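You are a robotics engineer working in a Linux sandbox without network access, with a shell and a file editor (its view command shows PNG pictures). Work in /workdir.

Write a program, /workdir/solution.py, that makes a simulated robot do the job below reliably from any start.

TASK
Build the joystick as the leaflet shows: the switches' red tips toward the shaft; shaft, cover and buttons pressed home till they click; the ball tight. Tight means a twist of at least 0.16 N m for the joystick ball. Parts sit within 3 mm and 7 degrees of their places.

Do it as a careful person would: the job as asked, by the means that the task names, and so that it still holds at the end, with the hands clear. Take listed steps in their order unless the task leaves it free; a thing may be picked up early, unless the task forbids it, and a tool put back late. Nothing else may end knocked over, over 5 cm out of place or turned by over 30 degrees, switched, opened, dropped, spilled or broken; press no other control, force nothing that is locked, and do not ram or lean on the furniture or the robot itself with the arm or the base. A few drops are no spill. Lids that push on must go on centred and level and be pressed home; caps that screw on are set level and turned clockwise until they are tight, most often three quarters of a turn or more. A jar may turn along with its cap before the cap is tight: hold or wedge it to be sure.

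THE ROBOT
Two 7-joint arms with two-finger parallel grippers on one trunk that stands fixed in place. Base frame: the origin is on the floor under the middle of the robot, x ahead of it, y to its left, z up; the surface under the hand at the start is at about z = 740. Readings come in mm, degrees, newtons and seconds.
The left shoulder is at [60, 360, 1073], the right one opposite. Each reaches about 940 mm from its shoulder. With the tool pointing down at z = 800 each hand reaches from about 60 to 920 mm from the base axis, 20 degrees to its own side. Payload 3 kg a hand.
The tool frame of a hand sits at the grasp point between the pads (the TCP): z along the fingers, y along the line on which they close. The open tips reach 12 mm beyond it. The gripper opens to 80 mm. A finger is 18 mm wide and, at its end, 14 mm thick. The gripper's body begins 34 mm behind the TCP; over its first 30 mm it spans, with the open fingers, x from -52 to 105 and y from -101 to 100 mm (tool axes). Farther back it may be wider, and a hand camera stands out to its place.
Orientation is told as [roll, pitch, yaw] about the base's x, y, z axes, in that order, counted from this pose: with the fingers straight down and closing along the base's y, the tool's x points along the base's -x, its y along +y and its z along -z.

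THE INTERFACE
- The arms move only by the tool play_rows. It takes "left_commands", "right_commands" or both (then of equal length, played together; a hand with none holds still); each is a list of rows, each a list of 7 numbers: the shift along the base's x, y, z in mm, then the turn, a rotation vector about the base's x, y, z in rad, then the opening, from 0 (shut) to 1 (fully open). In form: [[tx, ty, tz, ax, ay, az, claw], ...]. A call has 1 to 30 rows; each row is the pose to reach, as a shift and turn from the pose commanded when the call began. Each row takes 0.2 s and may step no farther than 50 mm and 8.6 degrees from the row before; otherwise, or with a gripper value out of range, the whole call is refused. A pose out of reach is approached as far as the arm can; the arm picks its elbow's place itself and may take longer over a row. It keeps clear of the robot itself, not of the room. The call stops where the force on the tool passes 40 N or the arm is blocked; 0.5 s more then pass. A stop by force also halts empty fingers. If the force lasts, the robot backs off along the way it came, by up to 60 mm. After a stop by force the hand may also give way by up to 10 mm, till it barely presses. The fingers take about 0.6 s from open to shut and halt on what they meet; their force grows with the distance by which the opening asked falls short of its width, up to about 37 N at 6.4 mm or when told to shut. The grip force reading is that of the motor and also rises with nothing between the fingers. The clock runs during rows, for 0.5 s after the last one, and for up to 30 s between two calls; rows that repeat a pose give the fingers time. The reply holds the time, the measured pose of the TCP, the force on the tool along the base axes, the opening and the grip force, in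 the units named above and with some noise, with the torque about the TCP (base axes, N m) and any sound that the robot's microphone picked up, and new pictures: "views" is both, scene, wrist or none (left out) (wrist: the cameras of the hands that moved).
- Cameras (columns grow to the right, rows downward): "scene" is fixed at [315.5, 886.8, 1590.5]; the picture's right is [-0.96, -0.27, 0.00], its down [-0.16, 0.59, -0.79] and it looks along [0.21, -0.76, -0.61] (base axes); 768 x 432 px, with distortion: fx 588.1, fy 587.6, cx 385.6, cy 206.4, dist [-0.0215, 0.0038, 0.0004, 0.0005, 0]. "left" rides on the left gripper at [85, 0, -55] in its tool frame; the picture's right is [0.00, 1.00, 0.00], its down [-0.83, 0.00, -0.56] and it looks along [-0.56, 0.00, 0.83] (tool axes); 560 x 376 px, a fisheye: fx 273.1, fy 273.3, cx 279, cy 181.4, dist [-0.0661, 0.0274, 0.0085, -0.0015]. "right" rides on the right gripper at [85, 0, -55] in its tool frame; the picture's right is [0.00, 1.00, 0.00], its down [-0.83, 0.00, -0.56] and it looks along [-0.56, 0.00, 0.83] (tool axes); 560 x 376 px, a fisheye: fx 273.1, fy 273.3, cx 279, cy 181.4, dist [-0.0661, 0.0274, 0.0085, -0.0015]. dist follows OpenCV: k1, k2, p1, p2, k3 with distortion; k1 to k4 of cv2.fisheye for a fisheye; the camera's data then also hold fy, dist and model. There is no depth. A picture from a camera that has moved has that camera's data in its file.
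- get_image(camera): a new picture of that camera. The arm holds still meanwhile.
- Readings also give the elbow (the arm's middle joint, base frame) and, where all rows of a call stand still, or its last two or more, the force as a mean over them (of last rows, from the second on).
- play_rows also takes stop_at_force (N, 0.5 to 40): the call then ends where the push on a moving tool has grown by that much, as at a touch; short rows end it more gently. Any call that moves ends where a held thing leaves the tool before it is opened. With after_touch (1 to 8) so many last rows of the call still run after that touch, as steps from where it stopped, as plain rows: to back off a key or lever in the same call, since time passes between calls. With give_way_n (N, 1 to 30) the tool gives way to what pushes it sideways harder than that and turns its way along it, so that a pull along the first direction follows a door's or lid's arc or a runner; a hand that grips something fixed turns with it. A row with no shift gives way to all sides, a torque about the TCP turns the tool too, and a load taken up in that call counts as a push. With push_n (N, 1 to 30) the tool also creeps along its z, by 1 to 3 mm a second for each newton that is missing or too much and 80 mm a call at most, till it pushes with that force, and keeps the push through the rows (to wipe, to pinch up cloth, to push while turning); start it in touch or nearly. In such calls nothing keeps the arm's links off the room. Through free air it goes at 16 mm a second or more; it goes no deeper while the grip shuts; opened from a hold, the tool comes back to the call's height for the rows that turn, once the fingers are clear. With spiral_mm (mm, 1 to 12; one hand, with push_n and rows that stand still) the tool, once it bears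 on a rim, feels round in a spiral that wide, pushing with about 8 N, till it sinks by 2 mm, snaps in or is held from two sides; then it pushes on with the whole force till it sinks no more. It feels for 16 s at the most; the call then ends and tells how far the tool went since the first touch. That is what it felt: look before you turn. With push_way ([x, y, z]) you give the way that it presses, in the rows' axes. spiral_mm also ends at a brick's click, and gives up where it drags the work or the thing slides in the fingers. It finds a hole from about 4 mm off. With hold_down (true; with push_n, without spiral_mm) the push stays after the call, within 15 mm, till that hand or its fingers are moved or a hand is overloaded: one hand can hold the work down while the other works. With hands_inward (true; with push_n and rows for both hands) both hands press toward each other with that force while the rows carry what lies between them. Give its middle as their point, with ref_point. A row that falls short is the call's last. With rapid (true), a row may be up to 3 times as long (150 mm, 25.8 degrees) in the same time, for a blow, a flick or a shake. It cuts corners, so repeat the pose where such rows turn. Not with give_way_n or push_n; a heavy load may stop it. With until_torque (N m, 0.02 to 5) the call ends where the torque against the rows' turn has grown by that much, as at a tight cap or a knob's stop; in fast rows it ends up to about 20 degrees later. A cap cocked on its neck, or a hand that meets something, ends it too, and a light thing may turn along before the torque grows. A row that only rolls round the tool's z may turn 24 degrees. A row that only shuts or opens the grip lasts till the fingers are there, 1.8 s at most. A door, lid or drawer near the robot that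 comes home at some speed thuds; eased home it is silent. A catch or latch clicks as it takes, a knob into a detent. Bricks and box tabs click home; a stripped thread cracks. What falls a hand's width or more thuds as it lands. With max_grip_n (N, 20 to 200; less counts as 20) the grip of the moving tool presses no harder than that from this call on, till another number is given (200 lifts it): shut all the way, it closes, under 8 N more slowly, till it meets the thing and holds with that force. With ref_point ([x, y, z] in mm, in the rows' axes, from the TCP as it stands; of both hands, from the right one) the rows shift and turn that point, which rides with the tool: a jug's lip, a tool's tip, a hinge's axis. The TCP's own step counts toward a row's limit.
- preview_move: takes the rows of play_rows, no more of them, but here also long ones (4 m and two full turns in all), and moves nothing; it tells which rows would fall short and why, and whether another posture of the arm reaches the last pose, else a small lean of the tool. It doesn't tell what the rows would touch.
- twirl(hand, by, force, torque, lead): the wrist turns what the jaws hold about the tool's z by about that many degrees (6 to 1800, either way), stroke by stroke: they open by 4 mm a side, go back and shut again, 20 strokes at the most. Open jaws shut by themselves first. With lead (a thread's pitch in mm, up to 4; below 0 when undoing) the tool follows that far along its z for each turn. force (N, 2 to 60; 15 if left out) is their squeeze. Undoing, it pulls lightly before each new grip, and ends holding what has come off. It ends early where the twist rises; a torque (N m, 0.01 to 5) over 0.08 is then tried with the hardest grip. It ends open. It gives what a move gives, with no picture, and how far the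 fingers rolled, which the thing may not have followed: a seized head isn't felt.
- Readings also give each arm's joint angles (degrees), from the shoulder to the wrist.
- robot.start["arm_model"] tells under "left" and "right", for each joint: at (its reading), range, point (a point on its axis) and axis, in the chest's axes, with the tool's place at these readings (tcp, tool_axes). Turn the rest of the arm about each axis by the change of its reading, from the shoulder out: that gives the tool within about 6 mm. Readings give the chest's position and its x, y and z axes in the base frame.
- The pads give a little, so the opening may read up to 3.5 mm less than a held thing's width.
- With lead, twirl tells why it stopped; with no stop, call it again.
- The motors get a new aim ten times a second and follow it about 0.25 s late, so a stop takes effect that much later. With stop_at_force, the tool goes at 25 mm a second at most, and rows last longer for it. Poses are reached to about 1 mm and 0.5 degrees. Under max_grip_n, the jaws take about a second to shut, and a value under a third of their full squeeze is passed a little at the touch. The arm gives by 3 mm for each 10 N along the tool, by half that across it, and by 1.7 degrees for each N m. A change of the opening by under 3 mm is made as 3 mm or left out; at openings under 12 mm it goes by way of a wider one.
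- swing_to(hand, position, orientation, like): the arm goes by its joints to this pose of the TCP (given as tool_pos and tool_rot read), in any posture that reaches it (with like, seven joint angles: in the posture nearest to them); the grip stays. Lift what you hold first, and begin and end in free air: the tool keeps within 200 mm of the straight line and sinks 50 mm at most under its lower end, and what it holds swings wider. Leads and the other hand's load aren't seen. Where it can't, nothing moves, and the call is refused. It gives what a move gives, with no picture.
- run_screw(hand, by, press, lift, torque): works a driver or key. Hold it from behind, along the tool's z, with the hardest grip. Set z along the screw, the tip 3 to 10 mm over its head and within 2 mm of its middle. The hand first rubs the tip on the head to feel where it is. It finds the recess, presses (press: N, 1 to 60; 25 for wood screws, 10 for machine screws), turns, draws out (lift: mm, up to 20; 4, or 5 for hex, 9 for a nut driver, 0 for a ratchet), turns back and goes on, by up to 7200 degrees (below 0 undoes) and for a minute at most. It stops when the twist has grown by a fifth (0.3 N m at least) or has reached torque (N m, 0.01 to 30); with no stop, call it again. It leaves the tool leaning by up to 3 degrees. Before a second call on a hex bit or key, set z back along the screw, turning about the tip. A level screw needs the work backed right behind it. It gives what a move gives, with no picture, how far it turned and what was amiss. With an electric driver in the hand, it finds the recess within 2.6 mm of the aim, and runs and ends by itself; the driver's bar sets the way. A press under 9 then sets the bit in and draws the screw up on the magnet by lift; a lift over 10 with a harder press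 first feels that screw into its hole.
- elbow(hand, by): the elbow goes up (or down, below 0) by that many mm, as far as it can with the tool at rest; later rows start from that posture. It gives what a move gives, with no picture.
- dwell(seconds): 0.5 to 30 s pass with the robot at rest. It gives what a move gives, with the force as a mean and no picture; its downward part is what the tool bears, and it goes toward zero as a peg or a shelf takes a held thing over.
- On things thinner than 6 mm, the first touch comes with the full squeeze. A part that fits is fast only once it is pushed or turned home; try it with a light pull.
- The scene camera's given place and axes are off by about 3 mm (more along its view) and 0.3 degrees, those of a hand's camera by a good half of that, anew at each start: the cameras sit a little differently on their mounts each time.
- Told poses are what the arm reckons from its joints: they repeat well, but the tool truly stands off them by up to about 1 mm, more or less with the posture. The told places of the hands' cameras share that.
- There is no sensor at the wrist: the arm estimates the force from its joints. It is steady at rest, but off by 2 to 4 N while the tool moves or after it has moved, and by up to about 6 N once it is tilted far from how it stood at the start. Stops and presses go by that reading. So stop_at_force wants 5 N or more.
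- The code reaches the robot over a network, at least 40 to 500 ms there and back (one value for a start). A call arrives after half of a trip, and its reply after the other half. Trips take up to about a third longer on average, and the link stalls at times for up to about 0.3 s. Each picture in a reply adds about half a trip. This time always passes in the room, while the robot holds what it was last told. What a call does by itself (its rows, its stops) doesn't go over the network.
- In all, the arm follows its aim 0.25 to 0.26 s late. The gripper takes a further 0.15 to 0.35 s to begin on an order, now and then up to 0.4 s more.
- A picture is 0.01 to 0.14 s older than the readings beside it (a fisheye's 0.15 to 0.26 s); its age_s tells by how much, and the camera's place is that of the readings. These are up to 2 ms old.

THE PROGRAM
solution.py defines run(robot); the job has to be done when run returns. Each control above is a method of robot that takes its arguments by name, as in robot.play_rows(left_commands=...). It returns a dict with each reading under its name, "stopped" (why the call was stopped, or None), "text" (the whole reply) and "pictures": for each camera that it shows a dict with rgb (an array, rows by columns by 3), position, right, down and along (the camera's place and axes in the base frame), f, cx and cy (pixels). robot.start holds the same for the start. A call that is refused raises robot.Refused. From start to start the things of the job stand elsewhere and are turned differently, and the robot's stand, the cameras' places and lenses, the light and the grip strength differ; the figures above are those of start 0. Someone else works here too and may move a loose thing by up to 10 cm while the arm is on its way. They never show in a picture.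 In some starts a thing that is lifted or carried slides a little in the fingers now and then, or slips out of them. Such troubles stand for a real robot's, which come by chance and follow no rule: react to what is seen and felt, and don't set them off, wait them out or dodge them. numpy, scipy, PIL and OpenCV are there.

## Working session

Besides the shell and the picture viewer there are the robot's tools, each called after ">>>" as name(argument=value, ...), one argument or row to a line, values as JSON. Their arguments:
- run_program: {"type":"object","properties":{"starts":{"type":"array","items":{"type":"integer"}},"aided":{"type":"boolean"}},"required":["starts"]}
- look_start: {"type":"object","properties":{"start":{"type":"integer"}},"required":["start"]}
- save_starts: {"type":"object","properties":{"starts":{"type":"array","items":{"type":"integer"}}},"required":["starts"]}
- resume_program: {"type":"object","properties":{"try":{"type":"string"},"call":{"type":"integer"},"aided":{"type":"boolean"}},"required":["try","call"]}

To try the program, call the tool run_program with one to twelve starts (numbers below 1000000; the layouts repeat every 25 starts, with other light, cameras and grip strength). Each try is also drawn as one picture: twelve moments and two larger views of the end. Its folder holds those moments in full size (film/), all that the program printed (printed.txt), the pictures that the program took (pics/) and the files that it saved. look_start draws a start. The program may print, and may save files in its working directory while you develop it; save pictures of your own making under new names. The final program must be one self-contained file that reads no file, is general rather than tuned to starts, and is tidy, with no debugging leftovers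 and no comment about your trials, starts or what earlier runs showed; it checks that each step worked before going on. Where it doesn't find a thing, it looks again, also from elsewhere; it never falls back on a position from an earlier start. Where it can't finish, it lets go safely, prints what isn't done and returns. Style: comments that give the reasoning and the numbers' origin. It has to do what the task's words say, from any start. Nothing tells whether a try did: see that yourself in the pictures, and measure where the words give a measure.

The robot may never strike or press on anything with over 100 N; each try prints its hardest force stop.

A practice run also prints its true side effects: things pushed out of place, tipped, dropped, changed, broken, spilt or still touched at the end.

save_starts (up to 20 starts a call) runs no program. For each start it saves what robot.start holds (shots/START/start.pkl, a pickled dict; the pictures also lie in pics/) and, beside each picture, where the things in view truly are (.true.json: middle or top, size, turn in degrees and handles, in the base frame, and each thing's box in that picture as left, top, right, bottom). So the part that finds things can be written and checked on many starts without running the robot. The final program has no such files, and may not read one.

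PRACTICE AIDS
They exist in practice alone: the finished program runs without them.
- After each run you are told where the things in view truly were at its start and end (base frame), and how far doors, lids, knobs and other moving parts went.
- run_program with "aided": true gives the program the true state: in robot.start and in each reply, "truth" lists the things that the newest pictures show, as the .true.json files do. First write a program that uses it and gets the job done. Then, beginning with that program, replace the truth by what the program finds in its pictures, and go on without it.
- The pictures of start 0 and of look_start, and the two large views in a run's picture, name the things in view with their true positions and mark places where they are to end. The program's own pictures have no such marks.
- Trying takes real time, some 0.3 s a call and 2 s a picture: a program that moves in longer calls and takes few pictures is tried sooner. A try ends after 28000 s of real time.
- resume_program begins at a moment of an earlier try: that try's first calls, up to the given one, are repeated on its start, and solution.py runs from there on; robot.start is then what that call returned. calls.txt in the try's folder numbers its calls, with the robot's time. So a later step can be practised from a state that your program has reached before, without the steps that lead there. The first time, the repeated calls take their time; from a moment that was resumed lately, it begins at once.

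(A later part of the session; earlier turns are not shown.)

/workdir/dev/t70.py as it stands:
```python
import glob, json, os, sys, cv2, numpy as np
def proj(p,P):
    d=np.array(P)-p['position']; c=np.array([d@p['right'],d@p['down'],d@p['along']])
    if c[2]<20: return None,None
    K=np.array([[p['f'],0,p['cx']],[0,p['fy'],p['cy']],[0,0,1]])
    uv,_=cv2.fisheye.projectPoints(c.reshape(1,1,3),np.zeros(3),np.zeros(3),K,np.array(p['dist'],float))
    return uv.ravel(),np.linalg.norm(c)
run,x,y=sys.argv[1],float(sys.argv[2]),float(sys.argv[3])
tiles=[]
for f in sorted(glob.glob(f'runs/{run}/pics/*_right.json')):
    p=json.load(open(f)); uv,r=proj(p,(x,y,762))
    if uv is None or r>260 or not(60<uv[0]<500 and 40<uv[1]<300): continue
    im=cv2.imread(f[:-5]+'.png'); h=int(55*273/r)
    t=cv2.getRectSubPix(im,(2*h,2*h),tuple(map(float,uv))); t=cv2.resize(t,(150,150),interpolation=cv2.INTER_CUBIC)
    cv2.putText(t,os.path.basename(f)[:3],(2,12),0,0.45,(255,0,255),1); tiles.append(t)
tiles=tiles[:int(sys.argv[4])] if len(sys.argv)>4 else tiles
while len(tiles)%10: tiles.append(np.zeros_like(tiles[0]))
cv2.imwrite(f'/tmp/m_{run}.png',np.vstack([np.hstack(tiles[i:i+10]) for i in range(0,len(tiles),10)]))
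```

>>> run_program(
  starts=[128,136,137,138,139,140,141,142,143,144,145,146],
)

```text
start 128: the program ran to its end; ended at 1145 s after 627 calls; force stops 1, the hardest at 40 N; side effects: none; picture: runs/043_start128/film.png
truly, at the start (base frame, mm): micro switch middle [578.0, -316.0, 745.0], turned -132.0 degrees; micro switch middle [654.0, -507.0, 745.0], turned -120.0 degrees; micro switch middle [643.0, -35.0, 745.0], turned -7.0 degrees; micro switch middle [827.0, -289.0, 745.0], turned -83.0 degrees; centring bush middle [572.0, -248.0, 747.0], turned 86.0 degrees; dust washer middle [759.0, -509.0, 752.0], turned -90.0 degrees; shaft sleeve middle [850.0, -361.0, 746.0], turned -73.0 degrees; joystick shaft middle [759.0, -446.0, 777.0], turned -90.0 degrees; joystick cover middle [796.0, 1.0, 763.0], turned 21.0 degrees; fire button middle [836.0, -182.0, 754.0], turned -178.0 degrees; fire button middle [855.0, -243.0, 754.0], turned -179.0 degrees; joystick ball middle [612.0, -439.0, 756.0], turned -66.0 degrees; blue adapter middle [700.0, 125.0, 748.0], turned -98.0 degrees; screw tin middle [795.0, 125.0, 750.0], turned -70.0 degrees; white kit box right front ear middle [610.0, 202.0, 741.0], turned to -0.0 degrees (shut 90.0, open 0.0); white kit box right side middle [708.0, 202.0, 741.0], turned to 0.0 degrees (shut 90.0, open 0.0)
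truly, at the end (base frame, mm): dust washer middle [731.0, -255.0, 796.0], turned 11.0 degrees; shaft sleeve middle [730.0, -255.0, 804.0], turned -91.0 degrees; joystick cover middle [729.0, -279.0, 772.0], turned -95.0 degrees; fire button middle [704.0, -319.0, 781.0], turned -17.0 degrees; fire button middle [746.0, -323.0, 781.0], turned -139.0 degrees; joystick ball middle [731.0, -255.0, 827.0], turned -75.0 degrees; joystick base middle [729.0, -279.0, 750.0], turned -95.0 degrees; parts block middle [759.0, -477.0, 745.0], turned -90.0 degrees; leaflet middle [1055.0, -287.0, 873.0], turned -86.0 degrees; white kit box inner wall middle [563.0, 310.0, 741.0], turned to 0.0 degrees (shut 90.0, open 0.0); blue adapter middle [700.0, 125.0, 748.0], turned -98.0 degrees; white kit box wall top middle [588.0, 310.0, 741.0], turned to -0.0 degrees (shut 90.0, open 0.0); screw tin middle [795.0, 125.0, 750.0], turned -70.0 degrees; white kit box front wall middle [612.0, 310.0, 741.0], turned to -0.0 degrees (shut 90.0, open 0.0)
truly, parts that move: white kit box right front ear turns from 90 (shut) to 0 (open) degrees: -0 at the start, -0 to -0 on the way, -0 at the end; white kit box right side turns from 90 (shut) to 0 (open) degrees: 0 at the start, 0 to 0 on the way, 0 at the end; white kit box inner wall turns from 90 (shut) to 0 (open) degrees: 0 at the start, 0 to 0 on the way, 0 at the end; white kit box wall top turns from 90 (shut) to 0 (open) degrees: -0 at the start, -0 to -0 on the way, -0 at the end; white kit box left front ear turns from 90 (shut) to 0 (open) degrees: -0 at the start, -0 to -0 on the way, -0 at the end; white kit box front wall turns from 90 (shut) to 0 (open) degrees: -0 at the start, -0 to -0 on the way, -0 at the end; white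 kit box right back ear turns from 90 (shut) to 0 (open) degrees: 0 at the start, 0 to 0 on the way, 0 at the end
switch 1: the switch slipped out of the fingers
ball: the right arm was stopped: stopped in row 6 (right hand): the force on the tool passed its limit at 40 N (the readings are from after the stop); the commanded pose is now the measured one
ball: the ball slipped out of the fingers
The joystick is built.

start 136: the program ran to its end; ended at 1163 s after 650 calls; force stops 0; side effects: none; picture: runs/043_start136/film.png
truly, at the start (base frame, mm): micro switch middle [820.0, -343.0, 745.0], turned -102.0 degrees; micro switch middle [571.0, -100.0, 745.0], turned 158.0 degrees; micro switch middle [661.0, -503.0, 745.0], turned -109.0 degrees; micro switch middle [640.0, -395.0, 745.0], turned -152.0 degrees; centring bush middle [754.0, -99.0, 747.0], turned 93.0 degrees; dust washer middle [731.0, -427.0, 752.0], turned -74.0 degrees; shaft sleeve middle [556.0, -274.0, 746.0], turned 160.0 degrees; joystick shaft middle [713.0, -367.0, 777.0], turned -74.0 degrees; joystick cover middle [624.0, 22.0, 763.0], turned 122.0 degrees; fire button middle [498.0, 62.0, 754.0], turned 164.0 degrees; fire button middle [586.0, -228.0, 754.0], turned -180.0 degrees; joystick ball middle [502.0, -162.0, 756.0], turned 66.0 degrees; blue adapter middle [650.0, 175.0, 748.0], turned -98.0 degrees; screw tin middle [745.0, 175.0, 750.0], turned -70.0 degrees; joystick base middle [680.0, -230.0, 750.0], turned -90.0 degrees; white kit box right side middle [658.0, 252.0, 741.0], turned to 0.0 degrees (shut 90.0, open 0.0)
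truly, at the end (base frame, mm): micro switch middle [682.0, -180.0, 760.0], turned 175.0 degrees; micro switch middle [705.0, -208.0, 760.0], turned 85.0 degrees; micro switch middle [678.0, -231.0, 760.0], turned -5.0 degrees; micro switch middle [655.0, -204.0, 760.0], turned -95.0 degrees; centring bush middle [680.0, -206.0, 773.0], turned 86.0 degrees; dust washer middle [680.0, -206.0, 796.0], turned 1.0 degrees; shaft sleeve middle [680.0, -205.0, 804.0], turned 155.0 degrees; joystick shaft middle [680.0, -206.0, 788.0], turned 173.0 degrees; joystick cover middle [678.0, -230.0, 772.0], turned -95.0 degrees; fire button middle [654.0, -270.0, 781.0], turned 128.0 degrees; fire button middle [695.0, -273.0, 781.0], turned 176.0 degrees; joystick ball middle [680.0, -206.0, 827.0], turned 46.0 degrees; joystick base middle [678.0, -230.0, 750.0], turned -95.0 degrees; parts block middle [722.0, -397.0, 745.0], turned -74.0 degrees; leaflet middle [964.0, -208.0, 873.0], turned -89.0 degrees; white kit box inner wall middle [513.0, 360.0, 741.0], turned to 0.0 degrees (shut 90.0, open 0.0)
truly, parts that move: white kit box right side turns from 90 (shut) to 0 (open) degrees: 0 at the start, 0 to 0 on the way, 0 at the end; white kit box inner wall turns from 90 (shut) to 0 (open) degrees: 0 at the start, 0 to 0 on the way, 0 at the end; white kit box wall top turns from 90 (shut) to 0 (open) degrees: -0 at the start, -0 to -0 on the way, -0 at the end; white kit box front wall turns from 90 (shut) to 0 (open) degrees: -0 at the start, -0 to -0 on the way, -0 at the end; white kit box right front ear turns from 90 (shut) to 0 (open) degrees: -0 at the start, -0 to -0 on the way, -0 at the end
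shaft: the shaft has shifted in the fingers
The joystick is built.

start 137: the program ran to its end; ended at 1164 s after 584 calls; force stops 0; side effects: none; picture: runs/043_start137/film.png
truly, at the start (base frame, mm): micro switch middle [584.0, -238.0, 745.0], turned -93.0 degrees; micro switch middle [643.0, -20.0, 745.0], turned -22.0 degrees; micro switch middle [752.0, -346.0, 745.0], turned -129.0 degrees; micro switch middle [747.0, -154.0, 745.0], turned -165.0 degrees; centring bush middle [540.0, -288.0, 747.0], turned 107.0 degrees; dust washer middle [693.0, -319.0, 752.0], turned -83.0 degrees; shaft sleeve middle [536.0, -168.0, 746.0], turned 77.0 degrees; joystick shaft middle [685.0, -256.0, 777.0], turned -83.0 degrees; joystick cover middle [634.0, 92.0, 763.0], turned 88.0 degrees; fire button middle [473.0, -82.0, 754.0], turned 67.0 degrees; fire button middle [745.0, -84.0, 754.0], turned 177.0 degrees; joystick ball middle [514.0, -21.0, 756.0], turned 170.0 degrees; joystick base middle [630.0, -130.0, 750.0], turned -90.0 degrees; blue adapter middle [600.0, 275.0, 748.0], turned -98.0 degrees; parts block middle [689.0, -287.0, 745.0], turned -83.0 degrees; screw tin middle [695.0, 275.0, 750.0], turned -70.0 degrees
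truly, at the end (base frame, mm): micro switch middle [606.0, -104.0, 760.0], turned -94.0 degrees; micro switch middle [629.0, -132.0, 760.0], turned -4.0 degrees; micro switch middle [657.0, -108.0, 760.0], turned 86.0 degrees; micro switch middle [633.0, -81.0, 760.0], turned 175.0 degrees; centring bush middle [631.0, -106.0, 773.0], turned 87.0 degrees; dust washer middle [631.0, -107.0, 796.0], turned 10.0 degrees; shaft sleeve middle [631.0, -106.0, 804.0], turned 73.0 degrees; joystick shaft middle [631.0, -107.0, 788.0], turned 83.0 degrees; joystick cover middle [629.0, -131.0, 772.0], turned -94.0 degrees; fire button middle [605.0, -171.0, 781.0], turned 47.0 degrees; fire button middle [647.0, -174.0, 781.0], turned 173.0 degrees; joystick ball middle [631.0, -107.0, 827.0], turned 151.0 degrees; joystick base middle [629.0, -131.0, 750.0], turned -94.0 degrees; parts block middle [689.0, -288.0, 745.0], turned -83.0 degrees; leaflet middle [889.0, -73.0, 873.0], turned -87.0 degrees; white kit box inner wall middle [463.0, 460.0, 741.0], turned to 0.0 degrees (shut 90.0, open 0.0)
truly, parts that move: white kit box inner wall turns from 90 (shut) to 0 (open) degrees: 0 at the start, 0 to 0 on the way, 0 at the end; white kit box wall top turns from 90 (shut) to 0 (open) degrees: -0 at the start, -0 to -0 on the way, -0 at the end; white kit box right front ear turns from 90 (shut) to 0 (open) degrees: -0 at the start, -0 to -0 on the way, -0 at the end; white kit box front wall turns from 90 (shut) to 0 (open) degrees: -0 at the start, -0 to -0 on the way, -0 at the end; white kit box right side turns from 90 (shut) to 0 (open) degrees: 0 at the start, 0 to 0 on the way, 0 at the end
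switch 2: the fingers did not close squarely on the switch
shaft: the shaft has shifted in the fingers
The joystick is built.

start 138: the program ran to its end; ended at 907 s after 464 calls; force stops 0; side effects: none; picture: runs/043_start138/film.png
truly, at the start (base frame, mm): micro switch middle [735.0, -339.0, 745.0], turned 172.0 degrees; micro switch middle [879.0, -194.0, 745.0], turned -155.0 degrees; micro switch middle [579.0, -146.0, 745.0], turned -53.0 degrees; micro switch middle [670.0, -252.0, 745.0], turned -55.0 degrees; centring bush middle [650.0, -437.0, 747.0], turned -21.0 degrees; dust washer middle [901.0, -453.0, 752.0], turned -55.0 degrees; shaft sleeve middle [584.0, -422.0, 746.0], turned -134.0 degrees; joystick shaft middle [866.0, -401.0, 777.0], turned -55.0 degrees; joystick cover middle [830.0, -24.0, 763.0], turned -45.0 degrees; fire button middle [692.0, -87.0, 754.0], turned 180.0 degrees; fire button middle [617.0, 76.0, 754.0], turned 29.0 degrees; joystick ball middle [601.0, -331.0, 756.0], turned -64.0 degrees; blue adapter middle [750.0, 175.0, 748.0], turned -98.0 degrees; white kit box right front ear middle [660.0, 252.0, 741.0], turned to -0.0 degrees (shut 90.0, open 0.0); white kit box right side middle [758.0, 252.0, 741.0], turned to 0.0 degrees (shut 90.0, open 0.0); screw tin middle [845.0, 175.0, 750.0], turned -70.0 degrees
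truly, at the end (base frame, mm): micro switch middle [781.0, -230.0, 760.0], turned 0.0 degrees; micro switch middle [755.0, -205.0, 760.0], turned -90.0 degrees; micro switch middle [806.0, -205.0, 760.0], turned 90.0 degrees; micro switch middle [780.0, -180.0, 760.0], turned -180.0 degrees; centring bush middle [780.0, -205.0, 773.0], turned -5.0 degrees; dust washer middle [780.0, -206.0, 796.0], turned 16.0 degrees; shaft sleeve middle [780.0, -205.0, 804.0], turned -120.0 degrees; joystick shaft middle [780.0, -205.0, 788.0], turned 0.0 degrees; joystick cover middle [780.0, -229.0, 772.0], turned -90.0 degrees; fire button middle [801.0, -271.0, 781.0], turned 165.0 degrees; fire button middle [759.0, -271.0, 781.0], turned -1.0 degrees; joystick ball middle [780.0, -205.0, 827.0], turned -49.0 degrees; joystick base middle [780.0, -229.0, 750.0], turned -90.0 degrees; parts block middle [884.0, -427.0, 745.0], turned -55.0 degrees; leaflet middle [1101.0, -149.0, 873.0], turned -101.0 degrees; blue adapter middle [750.0, 175.0, 748.0], turned -98.0 degrees
truly, parts that move: white kit box right front ear turns from 90 (shut) to 0 (open) degrees: -0 at the start, -0 to -0 on the way, -0 at the end; white kit box right side turns from 90 (shut) to 0 (open) degrees: 0 at the start, 0 to 0 on the way, 0 at the end; white kit box inner wall turns from 90 (shut) to 0 (open) degrees: 0 at the start, 0 to 0 on the way, 0 at the end; white kit box wall top turns from 90 (shut) to 0 (open) degrees: -0 at the start, -0 to -0 on the way, -0 at the end; white kit box right back ear turns from 90 (shut) to 0 (open) degrees: 0 at the start, 0 to 0 on the way, 0 at the end
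The joystick is built.

start 139: the program ran to its end; ended at 970 s after 536 calls; force stops 0; side effects: none; picture: runs/043_start139/film.png
truly, at the start (base frame, mm): micro switch middle [847.0, -192.0, 745.0], turned 98.0 degrees; micro switch middle [641.0, -144.0, 745.0], turned -94.0 degrees; micro switch middle [624.0, -437.0, 745.0], turned -70.0 degrees; micro switch middle [606.0, -31.0, 745.0], turned 101.0 degrees; centring bush middle [575.0, -474.0, 747.0], turned -100.0 degrees; dust washer middle [831.0, -469.0, 752.0], turned -65.0 degrees; shaft sleeve middle [637.0, -188.0, 746.0], turned -25.0 degrees; joystick shaft middle [805.0, -412.0, 777.0], turned -65.0 degrees; joystick cover middle [721.0, -32.0, 763.0], turned -172.0 degrees; fire button middle [596.0, 25.0, 754.0], turned 76.0 degrees; fire button middle [756.0, 68.0, 754.0], turned 83.0 degrees; joystick ball middle [860.0, -131.0, 756.0], turned -79.0 degrees; white kit box right front ear middle [610.0, 252.0, 741.0], turned to -0.0 degrees (shut 90.0, open 0.0); blue adapter middle [700.0, 175.0, 748.0], turned -98.0 degrees; joystick base middle [730.0, -230.0, 750.0], turned -90.0 degrees; white kit box right side middle [708.0, 252.0, 741.0], turned to 0.0 degrees (shut 90.0, open 0.0)
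truly, at the end (base frame, mm): micro switch middle [757.0, -210.0, 760.0], turned 83.0 degrees; micro switch middle [735.0, -181.0, 760.0], turned 173.0 degrees; micro switch middle [729.0, -232.0, 760.0], turned -7.0 degrees; micro switch middle [706.0, -203.0, 760.0], turned -97.0 degrees; centring bush middle [732.0, -207.0, 773.0], turned -74.0 degrees; dust washer middle [732.0, -207.0, 796.0], turned 9.0 degrees; shaft sleeve middle [732.0, -206.0, 804.0], turned -32.0 degrees; joystick shaft middle [732.0, -207.0, 788.0], turned -7.0 degrees; joystick cover middle [729.0, -230.0, 772.0], turned -97.0 degrees; fire button middle [745.0, -275.0, 781.0], turned 39.0 degrees; fire button middle [703.0, -269.0, 781.0], turned 61.0 degrees; joystick ball middle [732.0, -207.0, 827.0], turned -9.0 degrees; joystick base middle [729.0, -230.0, 750.0], turned -97.0 degrees; parts block middle [818.0, -440.0, 745.0], turned -65.0 degrees; leaflet middle [1038.0, -316.0, 873.0], turned -84.0 degrees; white kit box inner wall middle [563.0, 360.0, 741.0], turned to 0.0 degrees (shut 90.0, open 0.0)
truly, parts that move: white kit box right front ear turns from 90 (shut) to 0 (open) degrees: -0 at the start, -0 to -0 on the way, -0 at the end; white kit box right side turns from 90 (shut) to 0 (open) degrees: 0 at the start, 0 to 0 on the way, 0 at the end; white kit box inner wall turns from 90 (shut) to 0 (open) degrees: 0 at the start, 0 to 0 on the way, 0 at the end; white kit box wall top turns from 90 (shut) to 0 (open) degrees: -0 at the start, -0 to -0 on the way, -0 at the end; white kit box front wall turns from 90 (shut) to 0 (open) degrees: -0 at the start, -0 to -0 on the way, -0 at the end; white kit box right back ear turns from 90 (shut) to 0 (open) degrees: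 0 at the start, 0 to 0 on the way, 0 at the end
The joystick is built.

start 140: the program ran to its end; ended at 1184 s after 615 calls; force stops 0; side effects: none; picture: runs/043_start140/film.png
truly, at the start (base frame, mm): micro switch middle [601.0, -108.0, 745.0], turned 38.0 degrees; micro switch middle [694.0, -469.0, 745.0], turned 134.0 degrees; micro switch middle [598.0, -42.0, 745.0], turned -74.0 degrees; micro switch middle [837.0, -80.0, 745.0], turned 24.0 degrees; centring bush middle [850.0, -201.0, 747.0], turned -46.0 degrees; dust washer middle [747.0, -353.0, 752.0], turned -92.0 degrees; shaft sleeve middle [677.0, -356.0, 746.0], turned 4.0 degrees; joystick shaft middle [749.0, -290.0, 777.0], turned -92.0 degrees; joystick cover middle [814.0, 61.0, 763.0], turned 85.0 degrees; fire button middle [744.0, 212.0, 754.0], turned -31.0 degrees; fire button middle [544.0, -95.0, 754.0], turned -34.0 degrees; joystick ball middle [606.0, 99.0, 756.0], turned 59.0 degrees; parts block middle [748.0, -321.0, 745.0], turned -92.0 degrees; joystick base middle [730.0, -130.0, 750.0], turned -90.0 degrees; blue adapter middle [700.0, 275.0, 748.0], turned -98.0 degrees; white kit box right front ear middle [610.0, 352.0, 741.0], turned to -0.0 degrees (shut 90.0, open 0.0)
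truly, at the end (base frame, mm): dust washer middle [730.0, -106.0, 796.0], turned 16.0 degrees; shaft sleeve middle [730.0, -106.0, 804.0], turned 14.0 degrees; joystick shaft middle [730.0, -106.0, 788.0], turned 0.0 degrees; joystick cover middle [730.0, -130.0, 772.0], turned -90.0 degrees; fire button middle [709.0, -172.0, 781.0], turned -23.0 degrees; fire button middle [751.0, -172.0, 781.0], turned -49.0 degrees; joystick ball middle [730.0, -106.0, 827.0], turned 43.0 degrees; joystick base middle [730.0, -130.0, 750.0], turned -90.0 degrees; parts block middle [748.0, -321.0, 745.0], turned -92.0 degrees; leaflet middle [1043.0, -102.0, 873.0], turned -106.0 degrees; white kit box inner wall middle [563.0, 460.0, 741.0], turned to 0.0 degrees (shut 90.0, open 0.0); white kit box wall top middle [588.0, 460.0, 741.0], turned to -0.0 degrees (shut 90.0, open 0.0); blue adapter middle [700.0, 275.0, 748.0], turned -98.0 degrees; screw tin middle [795.0, 275.0, 750.0], turned -70.0 degrees; white kit box right front ear middle [610.0, 352.0, 741.0], turned to -0.0 degrees (shut 90.0, open 0.0); white kit box front wall middle [613.0, 460.0, 741.0], turned to -0.0 degrees (shut 90.0, open 0.0)
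truly, parts that move: white kit box right front ear turns from 90 (shut) to 0 (open) degrees: -0 at the start, -0 to -0 on the way, -0 at the end; white kit box inner wall turns from 90 (shut) to 0 (open) degrees: 0 at the start, 0 to 0 on the way, 0 at the end; white kit box wall top turns from 90 (shut) to 0 (open) degrees: -0 at the start, -0 to -0 on the way, -0 at the end; white kit box right side turns from 90 (shut) to 0 (open) degrees: 0 at the start, 0 to 0 on the way, 0 at the end; white kit box right back ear turns from 90 (shut) to 0 (open) degrees: 0 at the start, 0 to 0 on the way, 0 at the end; white kit box front wall turns from 90 (shut) to 0 (open) degrees: -0 at the start, -0 to -0 on the way, -0 at the end
button 2: no loose button is to be seen
The joystick is built.

start 141: the program ran to its end; ended at 1168 s after 625 calls; force stops 0; side effects: none; picture: runs/043_start141/film.png
truly, at the start (base frame, mm): micro switch middle [595.0, -452.0, 745.0], turned 94.0 degrees; micro switch middle [482.0, -316.0, 745.0], turned -165.0 degrees; micro switch middle [846.0, -193.0, 745.0], turned -72.0 degrees; micro switch middle [475.0, -175.0, 745.0], turned 116.0 degrees; centring bush middle [797.0, -223.0, 747.0], turned 167.0 degrees; dust washer middle [783.0, -436.0, 752.0], turned -87.0 degrees; shaft sleeve middle [582.0, -232.0, 746.0], turned -178.0 degrees; joystick shaft middle [779.0, -373.0, 777.0], turned -87.0 degrees; joystick cover middle [778.0, -11.0, 763.0], turned -116.0 degrees; fire button middle [565.0, 29.0, 754.0], turned -37.0 degrees; fire button middle [565.0, -49.0, 754.0], turned -77.0 degrees; joystick ball middle [625.0, -19.0, 756.0], turned -55.0 degrees; white kit box right front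 ear middle [560.0, 252.0, 741.0], turned to -0.0 degrees (shut 90.0, open 0.0); joystick base middle [680.0, -230.0, 750.0], turned -90.0 degrees; blue adapter middle [650.0, 175.0, 748.0], turned -98.0 degrees
truly, at the end (base frame, mm): micro switch middle [680.0, -231.0, 760.0], turned -2.0 degrees; micro switch middle [680.0, -181.0, 760.0], turned 178.0 degrees; micro switch middle [655.0, -205.0, 760.0], turned -91.0 degrees; micro switch middle [706.0, -206.0, 760.0], turned 89.0 degrees; centring bush middle [680.0, -206.0, 773.0], turned -178.0 degrees; dust washer middle [680.0, -206.0, 796.0], turned 14.0 degrees; shaft sleeve middle [680.0, -205.0, 804.0], turned -180.0 degrees; joystick shaft middle [680.0, -206.0, 788.0], turned -1.0 degrees; joystick cover middle [680.0, -230.0, 772.0], turned -91.0 degrees; fire button middle [700.0, -272.0, 781.0], turned -69.0 degrees; fire button middle [658.0, -271.0, 781.0], turned -151.0 degrees; joystick ball middle [680.0, -206.0, 827.0], turned -71.0 degrees; joystick base middle [680.0, -230.0, 750.0], turned -91.0 degrees; parts block middle [781.0, -405.0, 745.0], turned -87.0 degrees; leaflet middle [1012.0, -206.0, 873.0], turned -101.0 degrees; white kit box inner wall middle [513.0, 360.0, 741.0], turned to 0.0 degrees (shut 90.0, open 0.0)
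truly, parts that move: white kit box right front ear turns from 90 (shut) to 0 (open) degrees: -0 at the start, -0 to -0 on the way, -0 at the end; white kit box inner wall turns from 90 (shut) to 0 (open) degrees: 0 at the start, 0 to 0 on the way, 0 at the end; white kit box wall top turns from 90 (shut) to 0 (open) degrees: -0 at the start, -0 to -0 on the way, -0 at the end; white kit box front wall turns from 90 (shut) to 0 (open) degrees: -0 at the start, -0 to -0 on the way, -0 at the end; white kit box left front ear turns from 90 (shut) to 0 (open) degrees: -0 at the start, -0 to -0 on the way, -0 at the end; white kit box right side turns from 90 (shut) to 0 (open) degrees: 0 at the start, 0 to 0 on the way, 0 at the end; white kit box right back ear turns from 90 (shut) to 0 (open) degrees: 0 at the start, 0 to 0 on the way, 0 at the end; white kit box right lid wing turns from 90 (shut) to 0 (open) degrees: 0 at the start, 0 to 0 on the way, 0 at the end
bush: the fingers did not close squarely on the bush
button 1: the button slipped out of the fingers
The joystick is built.

start 142: the program ran to its end; ended at 1088 s after 594 calls; force stops 0; side effects: none; picture: runs/043_start142/film.png
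truly, at the start (base frame, mm): micro switch middle [640.0, -14.0, 745.0], turned -79.0 degrees; micro switch middle [617.0, -263.0, 745.0], turned -4.0 degrees; micro switch middle [518.0, 15.0, 745.0], turned 163.0 degrees; micro switch middle [598.0, -401.0, 745.0], turned 134.0 degrees; centring bush middle [821.0, -140.0, 747.0], turned 131.0 degrees; dust washer middle [786.0, -322.0, 752.0], turned -104.0 degrees; shaft sleeve middle [608.0, -143.0, 746.0], turned 52.0 degrees; joystick shaft middle [801.0, -261.0, 777.0], turned -104.0 degrees; joystick cover middle [839.0, 89.0, 763.0], turned 43.0 degrees; fire button middle [836.0, -88.0, 754.0], turned 20.0 degrees; fire button middle [702.0, 60.0, 754.0], turned 163.0 degrees; joystick ball middle [631.0, -96.0, 756.0], turned 98.0 degrees; joystick base middle [730.0, -130.0, 750.0], turned -90.0 degrees; blue adapter middle [700.0, 275.0, 748.0], turned -98.0 degrees; white kit box right front ear middle [610.0, 352.0, 741.0], turned to -0.0 degrees (shut 90.0, open 0.0)
truly, at the end (base frame, mm): micro switch middle [728.0, -130.0, 760.0], turned -4.0 degrees; micro switch middle [705.0, -103.0, 760.0], turned -94.0 degrees; micro switch middle [731.0, -80.0, 760.0], turned 176.0 degrees; micro switch middle [755.0, -107.0, 760.0], turned 86.0 degrees; dust washer middle [730.0, -105.0, 796.0], turned 12.0 degrees; shaft sleeve middle [730.0, -105.0, 804.0], turned 48.0 degrees; joystick shaft middle [730.0, -105.0, 788.0], turned -4.0 degrees; joystick cover middle [728.0, -129.0, 772.0], turned -94.0 degrees; fire button middle [746.0, -173.0, 781.0], turned 16.0 degrees; fire button middle [704.0, -170.0, 781.0], turned 144.0 degrees; joystick ball middle [730.0, -105.0, 827.0], turned 95.0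 degrees; joystick base middle [728.0, -129.0, 750.0], turned -94.0 degrees; parts block middle [793.0, -292.0, 745.0], turned -104.0 degrees; leaflet middle [995.0, -263.0, 873.0], turned -85.0 degrees; white kit box inner wall middle [563.0, 460.0, 741.0], turned to 0.0 degrees (shut 90.0, open 0.0); white kit box wall top middle [587.0, 460.0, 741.0], turned to -0.0 degrees (shut 90.0, open 0.0)
truly, parts that move: white kit box right front ear turns from 90 (shut) to 0 (open) degrees: -0 at the start, -0 to -0 on the way, -0 at the end; white kit box inner wall turns from 90 (shut) to 0 (open) degrees: 0 at the start, 0 to 0 on the way, 0 at the end; white kit box wall top turns from 90 (shut) to 0 (open) degrees: -0 at the start, -0 to -0 on the way, -0 at the end; white kit box front wall turns from 90 (shut) to 0 (open) degrees: -0 at the start, -0 to -0 on the way, -0 at the end; white kit box right back ear turns from 90 (shut) to 0 (open) degrees: 0 at the start, 0 to 0 on the way, 0 at the end; white kit box right side turns from 90 (shut) to 0 (open) degrees: 0 at the start, 0 to 0 on the way, 0 at the end
switch 1: the switch slipped out of the fingers
switch 4: the switch slipped out of the fingers
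The joystick is built.

start 143: the program ran to its end; ended at 911 s after 468 calls; force stops 0; side effects: none; picture: runs/043_start143/film.png
truly, at the start (base frame, mm): micro switch middle [514.0, -155.0, 745.0], turned -93.0 degrees; micro switch middle [591.0, -185.0, 745.0], turned -99.0 degrees; micro switch middle [494.0, -54.0, 745.0], turned 136.0 degrees; micro switch middle [662.0, -374.0, 745.0], turned 130.0 degrees; centring bush middle [520.0, -308.0, 747.0], turned 43.0 degrees; dust washer middle [783.0, -225.0, 752.0], turned -101.0 degrees; shaft sleeve middle [811.0, -373.0, 746.0], turned 38.0 degrees; joystick shaft middle [795.0, -163.0, 777.0], turned -101.0 degrees; joystick cover middle [765.0, 128.0, 763.0], turned 94.0 degrees; fire button middle [568.0, 108.0, 754.0], turned 77.0 degrees; fire button middle [583.0, -298.0, 754.0], turned 132.0 degrees; joystick ball middle [662.0, 0.0, 756.0], turned -61.0 degrees; joystick base middle [680.0, -130.0, 750.0], turned -90.0 degrees; blue adapter middle [650.0, 275.0, 748.0], turned -98.0 degrees; parts block middle [789.0, -194.0, 745.0], turned -101.0 degrees; screw tin middle [745.0, 275.0, 750.0], turned -70.0 degrees
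truly, at the end (base frame, mm): micro switch middle [680.0, -131.0, 760.0], turned -1.0 degrees; micro switch middle [706.0, -107.0, 760.0], turned 89.0 degrees; micro switch middle [681.0, -80.0, 760.0], turned 179.0 degrees; micro switch middle [655.0, -106.0, 760.0], turned -91.0 degrees; centring bush middle [681.0, -106.0, 773.0], turned 58.0 degrees; dust washer middle [681.0, -106.0, 796.0], turned 14.0 degrees; shaft sleeve middle [680.0, -105.0, 804.0], turned 75.0 degrees; joystick shaft middle [680.0, -106.0, 788.0], turned -1.0 degrees; joystick cover middle [680.0, -130.0, 772.0], turned -91.0 degrees; fire button middle [658.0, -171.0, 781.0], turned 46.0 degrees; fire button middle [700.0, -172.0, 781.0], turned 145.0 degrees; joystick ball middle [680.0, -106.0, 827.0], turned -77.0 degrees; joystick base middle [680.0, -130.0, 750.0], turned -91.0 degrees; parts block middle [789.0, -194.0, 745.0], turned -101.0 degrees; leaflet middle [1007.0, -94.0, 873.0], turned -95.0 degrees; white kit box inner wall middle [513.0, 460.0, 741.0], turned to 0.0 degrees (shut 90.0, open 0.0)
truly, parts that move: white kit box inner wall turns from 90 (shut) to 0 (open) degrees: 0 at the start, 0 to 0 on the way, 0 at the end; white kit box wall top turns from 90 (shut) to 0 (open) degrees: -0 at the start, -0 to -0 on the way, -0 at the end; white kit box right front ear turns from 90 (shut) to 0 (open) degrees: -0 at the start, -0 to -0 on the way, -0 at the end; white kit box right side turns from 90 (shut) to 0 (open) degrees: 0 at the start, 0 to 0 on the way, 0 at the end; white kit box right back ear turns from 90 (shut) to 0 (open) degrees: 0 at the start, 0 to 0 on the way, 0 at the end
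switch 3: the fingers did not close squarely on the switch
The joystick is built.

start 144: the program ran to its end; ended at 841 s after 435 calls; force stops 0; side effects: none; picture: runs/043_start144/film.png
truly, at the start (base frame, mm): micro switch middle [614.0, 48.0, 745.0], turned 86.0 degrees; micro switch middle [817.0, -350.0, 745.0], turned 109.0 degrees; micro switch middle [633.0, -332.0, 745.0], turned -134.0 degrees; micro switch middle [626.0, -202.0, 745.0], turned -131.0 degrees; centring bush middle [533.0, -25.0, 747.0], turned -66.0 degrees; dust washer middle [857.0, -289.0, 752.0], turned -93.0 degrees; shaft sleeve middle [691.0, -372.0, 746.0], turned -113.0 degrees; joystick shaft middle [860.0, -226.0, 777.0], turned -93.0 degrees; joystick cover middle [797.0, 63.0, 763.0], turned -135.0 degrees; fire button middle [604.0, -19.0, 754.0], turned 90.0 degrees; fire button middle [631.0, 137.0, 754.0], turned -134.0 degrees; joystick ball middle [555.0, -243.0, 756.0], turned -141.0 degrees; joystick base middle [730.0, -130.0, 750.0], turned -90.0 degrees; blue adapter middle [700.0, 275.0, 748.0], turned -98.0 degrees; white kit box right front ear middle [610.0, 352.0, 741.0], turned to -0.0 degrees (shut 90.0, open 0.0)
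truly, at the end (base frame, mm): micro switch middle [706.0, -103.0, 760.0], turned -97.0 degrees; micro switch middle [728.0, -131.0, 760.0], turned -7.0 degrees; micro switch middle [756.0, -109.0, 760.0], turned 83.0 degrees; micro switch middle [734.0, -81.0, 760.0], turned 173.0 degrees; centring bush middle [731.0, -107.0, 773.0], turned -87.0 degrees; dust washer middle [731.0, -106.0, 796.0], turned 9.0 degrees; shaft sleeve middle [731.0, -106.0, 804.0], turned -105.0 degrees; joystick cover middle [728.0, -130.0, 772.0], turned -97.0 degrees; fire button middle [702.0, -169.0, 781.0], turned 68.0 degrees; fire button middle [744.0, -174.0, 781.0], turned -171.0 degrees; joystick ball middle [731.0, -106.0, 827.0], turned -147.0 degrees; joystick base middle [728.0, -130.0, 750.0], turned -97.0 degrees; parts block middle [858.0, -258.0, 745.0], turned -93.0 degrees; leaflet middle [1034.0, -239.0, 873.0], turned -86.0 degrees; white kit box inner wall middle [563.0, 460.0, 741.0], turned to 0.0 degrees (shut 90.0, open 0.0); white kit box wall top middle [587.0, 460.0, 741.0], turned to -0.0 degrees (shut 90.0, open 0.0)
truly, parts that move: white kit box right front ear turns from 90 (shut) to 0 (open) degrees: -0 at the start, -0 to -0 on the way, -0 at the end; white kit box inner wall turns from 90 (shut) to 0 (open) degrees: 0 at the start, 0 to 0 on the way, 0 at the end; white kit box wall top turns from 90 (shut) to 0 (open) degrees: -0 at the start, -0 to -0 on the way, -0 at the end; white kit box front wall turns from 90 (shut) to 0 (open) degrees: -0 at the start, -0 to -0 on the way, -0 at the end; white kit box right back ear turns from 90 (shut) to 0 (open) degrees: 0 at the start, 0 to 0 on the way, 0 at the end; white kit box right side turns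 from 90 (shut) to 0 (open) degrees: 0 at the start, 0 to 0 on the way, 0 at the end
The joystick is built.

start 145: the program ran to its end; ended at 881 s after 440 calls; force stops 0; side effects: none; picture: runs/043_start145/film.png
truly, at the start (base frame, mm): micro switch middle [628.0, -328.0, 745.0], turned 86.0 degrees; micro switch middle [526.0, -15.0, 745.0], turned 70.0 degrees; micro switch middle [572.0, -320.0, 745.0], turned -12.0 degrees; micro switch middle [537.0, -377.0, 745.0], turned 129.0 degrees; centring bush middle [479.0, -21.0, 747.0], turned 94.0 degrees; dust washer middle [683.0, -361.0, 752.0], turned -88.0 degrees; shaft sleeve middle [525.0, -211.0, 746.0], turned 176.0 degrees; joystick shaft middle [681.0, -298.0, 777.0], turned -88.0 degrees; joystick cover middle [566.0, 112.0, 763.0], turned -111.0 degrees; fire button middle [562.0, -155.0, 754.0], turned 79.0 degrees; fire button middle [516.0, -79.0, 754.0], turned -64.0 degrees; joystick ball middle [815.0, 75.0, 756.0], turned -147.0 degrees; joystick base middle [680.0, -130.0, 750.0], turned -90.0 degrees; blue adapter middle [650.0, 275.0, 748.0], turned -98.0 degrees; parts block middle [682.0, -329.0, 745.0], turned -88.0 degrees; screw tin middle [745.0, 275.0, 750.0], turned -70.0 degrees
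truly, at the end (base frame, mm): micro switch middle [682.0, -81.0, 760.0], turned 178.0 degrees; micro switch middle [656.0, -105.0, 760.0], turned -92.0 degrees; micro switch middle [680.0, -131.0, 760.0], turned -2.0 degrees; micro switch middle [706.0, -107.0, 760.0], turned 88.0 degrees; centring bush middle [681.0, -106.0, 773.0], turned 74.0 degrees; dust washer middle [681.0, -105.0, 796.0], turned 12.0 degrees; shaft sleeve middle [681.0, -105.0, 804.0], turned -163.0 degrees; joystick shaft middle [681.0, -106.0, 788.0], turned -2.0 degrees; joystick cover middle [680.0, -130.0, 772.0], turned -92.0 degrees; fire button middle [657.0, -171.0, 781.0], turned 77.0 degrees; fire button middle [699.0, -172.0, 781.0], turned -81.0 degrees; joystick ball middle [681.0, -106.0, 827.0], turned 151.0 degrees; joystick base middle [680.0, -130.0, 750.0], turned -92.0 degrees; parts block middle [682.0, -329.0, 745.0], turned -88.0 degrees; leaflet middle [928.0, -233.0, 873.0], turned -107.0 degrees; white kit box inner wall middle [513.0, 460.0, 741.0], turned to 0.0 degrees (shut 90.0, open 0.0)
truly, parts that move: white kit box inner wall turns from 90 (shut) to 0 (open) degrees: 0 at the start, 0 to 0 on the way, 0 at the end; white kit box wall top turns from 90 (shut) to 0 (open) degrees: -0 at the start, -0 to -0 on the way, -0 at the end; white kit box right front ear turns from 90 (shut) to 0 (open) degrees: -0 at the start, -0 to -0 on the way, -0 at the end; white kit box front wall turns from 90 (shut) to 0 (open) degrees: -0 at the start, -0 to -0 on the way, -0 at the end; white kit box right side turns from 90 (shut) to 0 (open) degrees: 0 at the start, 0 to 0 on the way, 0 at the end; white kit box right back ear turns from 90 (shut) to 0 (open) degrees: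 0 at the start, 0 to 0 on the way, 0 at the end
The joystick is built.

start 146: the program ran to its end; ended at 985 s after 509 calls; force stops 0; side effects: none; picture: runs/043_start146/film.png
truly, at the start (base frame, mm): micro switch middle [544.0, -132.0, 745.0], turned -106.0 degrees; micro switch middle [494.0, -9.0, 745.0], turned -142.0 degrees; micro switch middle [583.0, -161.0, 745.0], turned 95.0 degrees; micro switch middle [629.0, -327.0, 745.0], turned -170.0 degrees; centring bush middle [563.0, -232.0, 747.0], turned 64.0 degrees; dust washer middle [729.0, -343.0, 752.0], turned -72.0 degrees; shaft sleeve middle [846.0, -321.0, 746.0], turned -103.0 degrees; joystick shaft middle [710.0, -283.0, 777.0], turned -72.0 degrees; joystick cover middle [730.0, 60.0, 763.0], turned -88.0 degrees; fire button middle [577.0, 24.0, 754.0], turned 114.0 degrees; fire button middle [819.0, -231.0, 754.0], turned -159.0 degrees; joystick ball middle [787.0, -110.0, 756.0], turned -28.0 degrees; blue adapter middle [650.0, 275.0, 748.0], turned -98.0 degrees; joystick base middle [680.0, -130.0, 750.0], turned -90.0 degrees; white kit box right front ear middle [560.0, 352.0, 741.0], turned to -0.0 degrees (shut 90.0, open 0.0); parts block middle [720.0, -313.0, 745.0], turned -72.0 degrees
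truly, at the end (base frame, mm): micro switch middle [703.0, -110.0, 760.0], turned 88.0 degrees; micro switch middle [679.0, -84.0, 760.0], turned 178.0 degrees; micro switch middle [678.0, -135.0, 760.0], turned -2.0 degrees; micro switch middle [653.0, -109.0, 760.0], turned -92.0 degrees; centring bush middle [678.0, -109.0, 773.0], turned 61.0 degrees; dust washer middle [678.0, -109.0, 796.0], turned 14.0 degrees; shaft sleeve middle [678.0, -109.0, 804.0], turned -91.0 degrees; joystick shaft middle [678.0, -109.0, 788.0], turned -2.0 degrees; joystick cover middle [678.0, -133.0, 772.0], turned -92.0 degrees; fire button middle [697.0, -176.0, 781.0], turned 96.0 degrees; fire button middle [655.0, -175.0, 781.0], turned -160.0 degrees; joystick ball middle [678.0, -109.0, 827.0], turned -30.0 degrees; joystick base middle [678.0, -133.0, 750.0], turned -92.0 degrees; parts block middle [720.0, -313.0, 745.0], turned -72.0 degrees; leaflet middle [997.0, -224.0, 873.0], turned -93.0 degrees; white kit box inner wall middle [513.0, 460.0, 741.0], turned to 0.0 degrees (shut 90.0, open 0.0)
truly, parts that move: white kit box right front ear turns from 90 (shut) to 0 (open) degrees: -0 at the start, -0 to -0 on the way, -0 at the end; white kit box inner wall turns from 90 (shut) to 0 (open) degrees: 0 at the start, 0 to 0 on the way, 0 at the end; white kit box wall top turns from 90 (shut) to 0 (open) degrees: -0 at the start, -0 to -0 on the way, -0 at the end; white kit box front wall turns from 90 (shut) to 0 (open) degrees: -0 at the start, -0 to -0 on the way, -0 at the end; white kit box right side turns from 90 (shut) to 0 (open) degrees: 0 at the start, 0 to 0 on the way, 0 at the end; white kit box right back ear turns from 90 (shut) to 0 (open) degrees: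 0 at the start, 0 to 0 on the way, 0 at the end; white kit box right lid wing turns from 90 (shut) to 0 (open) degrees: 0 at the start, 0 to 0 on the way, 0 at the end
cover: the cover is no longer where it was
The joystick is built.
```

```bash
cd /workdir; cmp solution.py dev/final_043.py && cmp solution.py runs/043_start146/solution.py && echo unchanged
python dev/t70.py 043_start128 731 -255 80; python dev/t70.py 043_start140 730 -106 30; python dev/t70.py 043_start142 730 -105 40; python dev/t70.py 043_start144 731 -106 30
python - <<'EOF'
import cv2,numpy as np
cv2.imwrite('/tmp/m_4.png',np.vstack([cv2.imread(f'/tmp/m_043_start{s}.png')[150:] for s in (140,142,144)]))
EOF
tail -130 runs/043_start128/calls.txt | awk '{printf "%s:%s:%s ",$1,$2,substr($4,1,5)}'
```

```text
unchanged
498:801.8:play_ 499:802.7:play_ 500:804.1:play_ 501:805.3:dwell 502:805.4:get_i 503:807.4:play_ 504:808.3:swing 505:808.6:previ 506:810.7:play_ 507:812.0:dwell 508:812.1:get_i 509:814.4:play_ 510:815.2:play_ 511:816.5:dwell 512:816.5:get_i 513:818.1:play_ 514:819.6:play_ 515:820.8:dwell 516:820.9:get_i 517:824.5:play_ 518:826.0:play_ 519:826.9:play_ 520:828.6:play_ 521:830.8:play_ 522:831.5:play_ 523:833.8:play_ 524:834.6:swing 525:836.5:play_ 526:838.9:play_ 527:840.1:dwell 528:840.2:get_i 529:842.1:play_ 530:843.3:dwell 531:843.4:get_i 532:845.2:play_ 533:846.4:dwell 534:846.5:get_i 535:848.3:play_ 536:849.6:dwell 537:849.6:get_i 538:851.5:play_ 539:852.8:dwell 540:852.9:get_i 541:854.6:play_ 542:855.9:dwell 543:856.0:get_i 544:857.8:play_ 545:859.0:dwell 546:859.1:get_i 547:866.0:play_ 548:866.8:swing 549:871.2:play_ 550:872.5:dwell 551:872.6:get_i 552:876.1:play_ 553:877.4:dwell 554:877.5:get_i 555:881.0:play_ 556:882.2:dwell 557:882.3:get_i 558:885.8:play_ 559:887.0:dwell 560:887.1:get_i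 561:888.9:previ 562:892.6:play_ 563:893.8:dwell 564:893.9:get_i 565:895.5:play_ 566:896.9:play_ 567:898.2:dwell 568:898.4:get_i 569:902.0:play_ 570:903.6:play_ 571:904.4:play_ 572:906.6:play_ 573:909.5:play_ 574:910.9:play_ 575:912.0:swing 576:915.8:swing 577:919.6:play_ 578:920.8:dwell 579:920.9:get_i 580:923.1:play_ 581:924.4:dwell 582:924.5:get_i 583:927.8:play_ 584:931.6:swing 585:932.4:previ 586:935.5:play_ 587:938.2:play_ 588:939.8:play_ 589:940.6:play_ 590:942.8:play_ 591:943.6:swing 592:944.0:previ 593:947.1:play_ 594:948.5:dwell 595:948.6:get_i 596:950.5:play_ 597:951.7:dwell 598:951.8:get_i 599:953.4:play_ 600:954.8:play_ 601:956.1:dwell 602:956.1:get_i 603:959.8:play_ 604:961.9:play_ 605:963.9:play_ 606:966.2:play_ 607:967.0:play_ 608:968.2:dwell 609:968.3:get_i 610:969.1:play_ 611:971.6:play_ 612:1014.4:twirl 613:1015.9:play_ 614:1068.9:twirl 615:1070.5:play_ 616:1131.7:twirl 617:1133.2:play_ 618:1134.4:play_ 619:1135.7:dwell 620:1136.6:play_ 621:1137.9:dwell 622:1139.9:play_ 623:1141.1:dwell 624:1141.9:play_ 625:1143.2:dwell 626:1143.9:play_ 627:1144.9:play_ 
```

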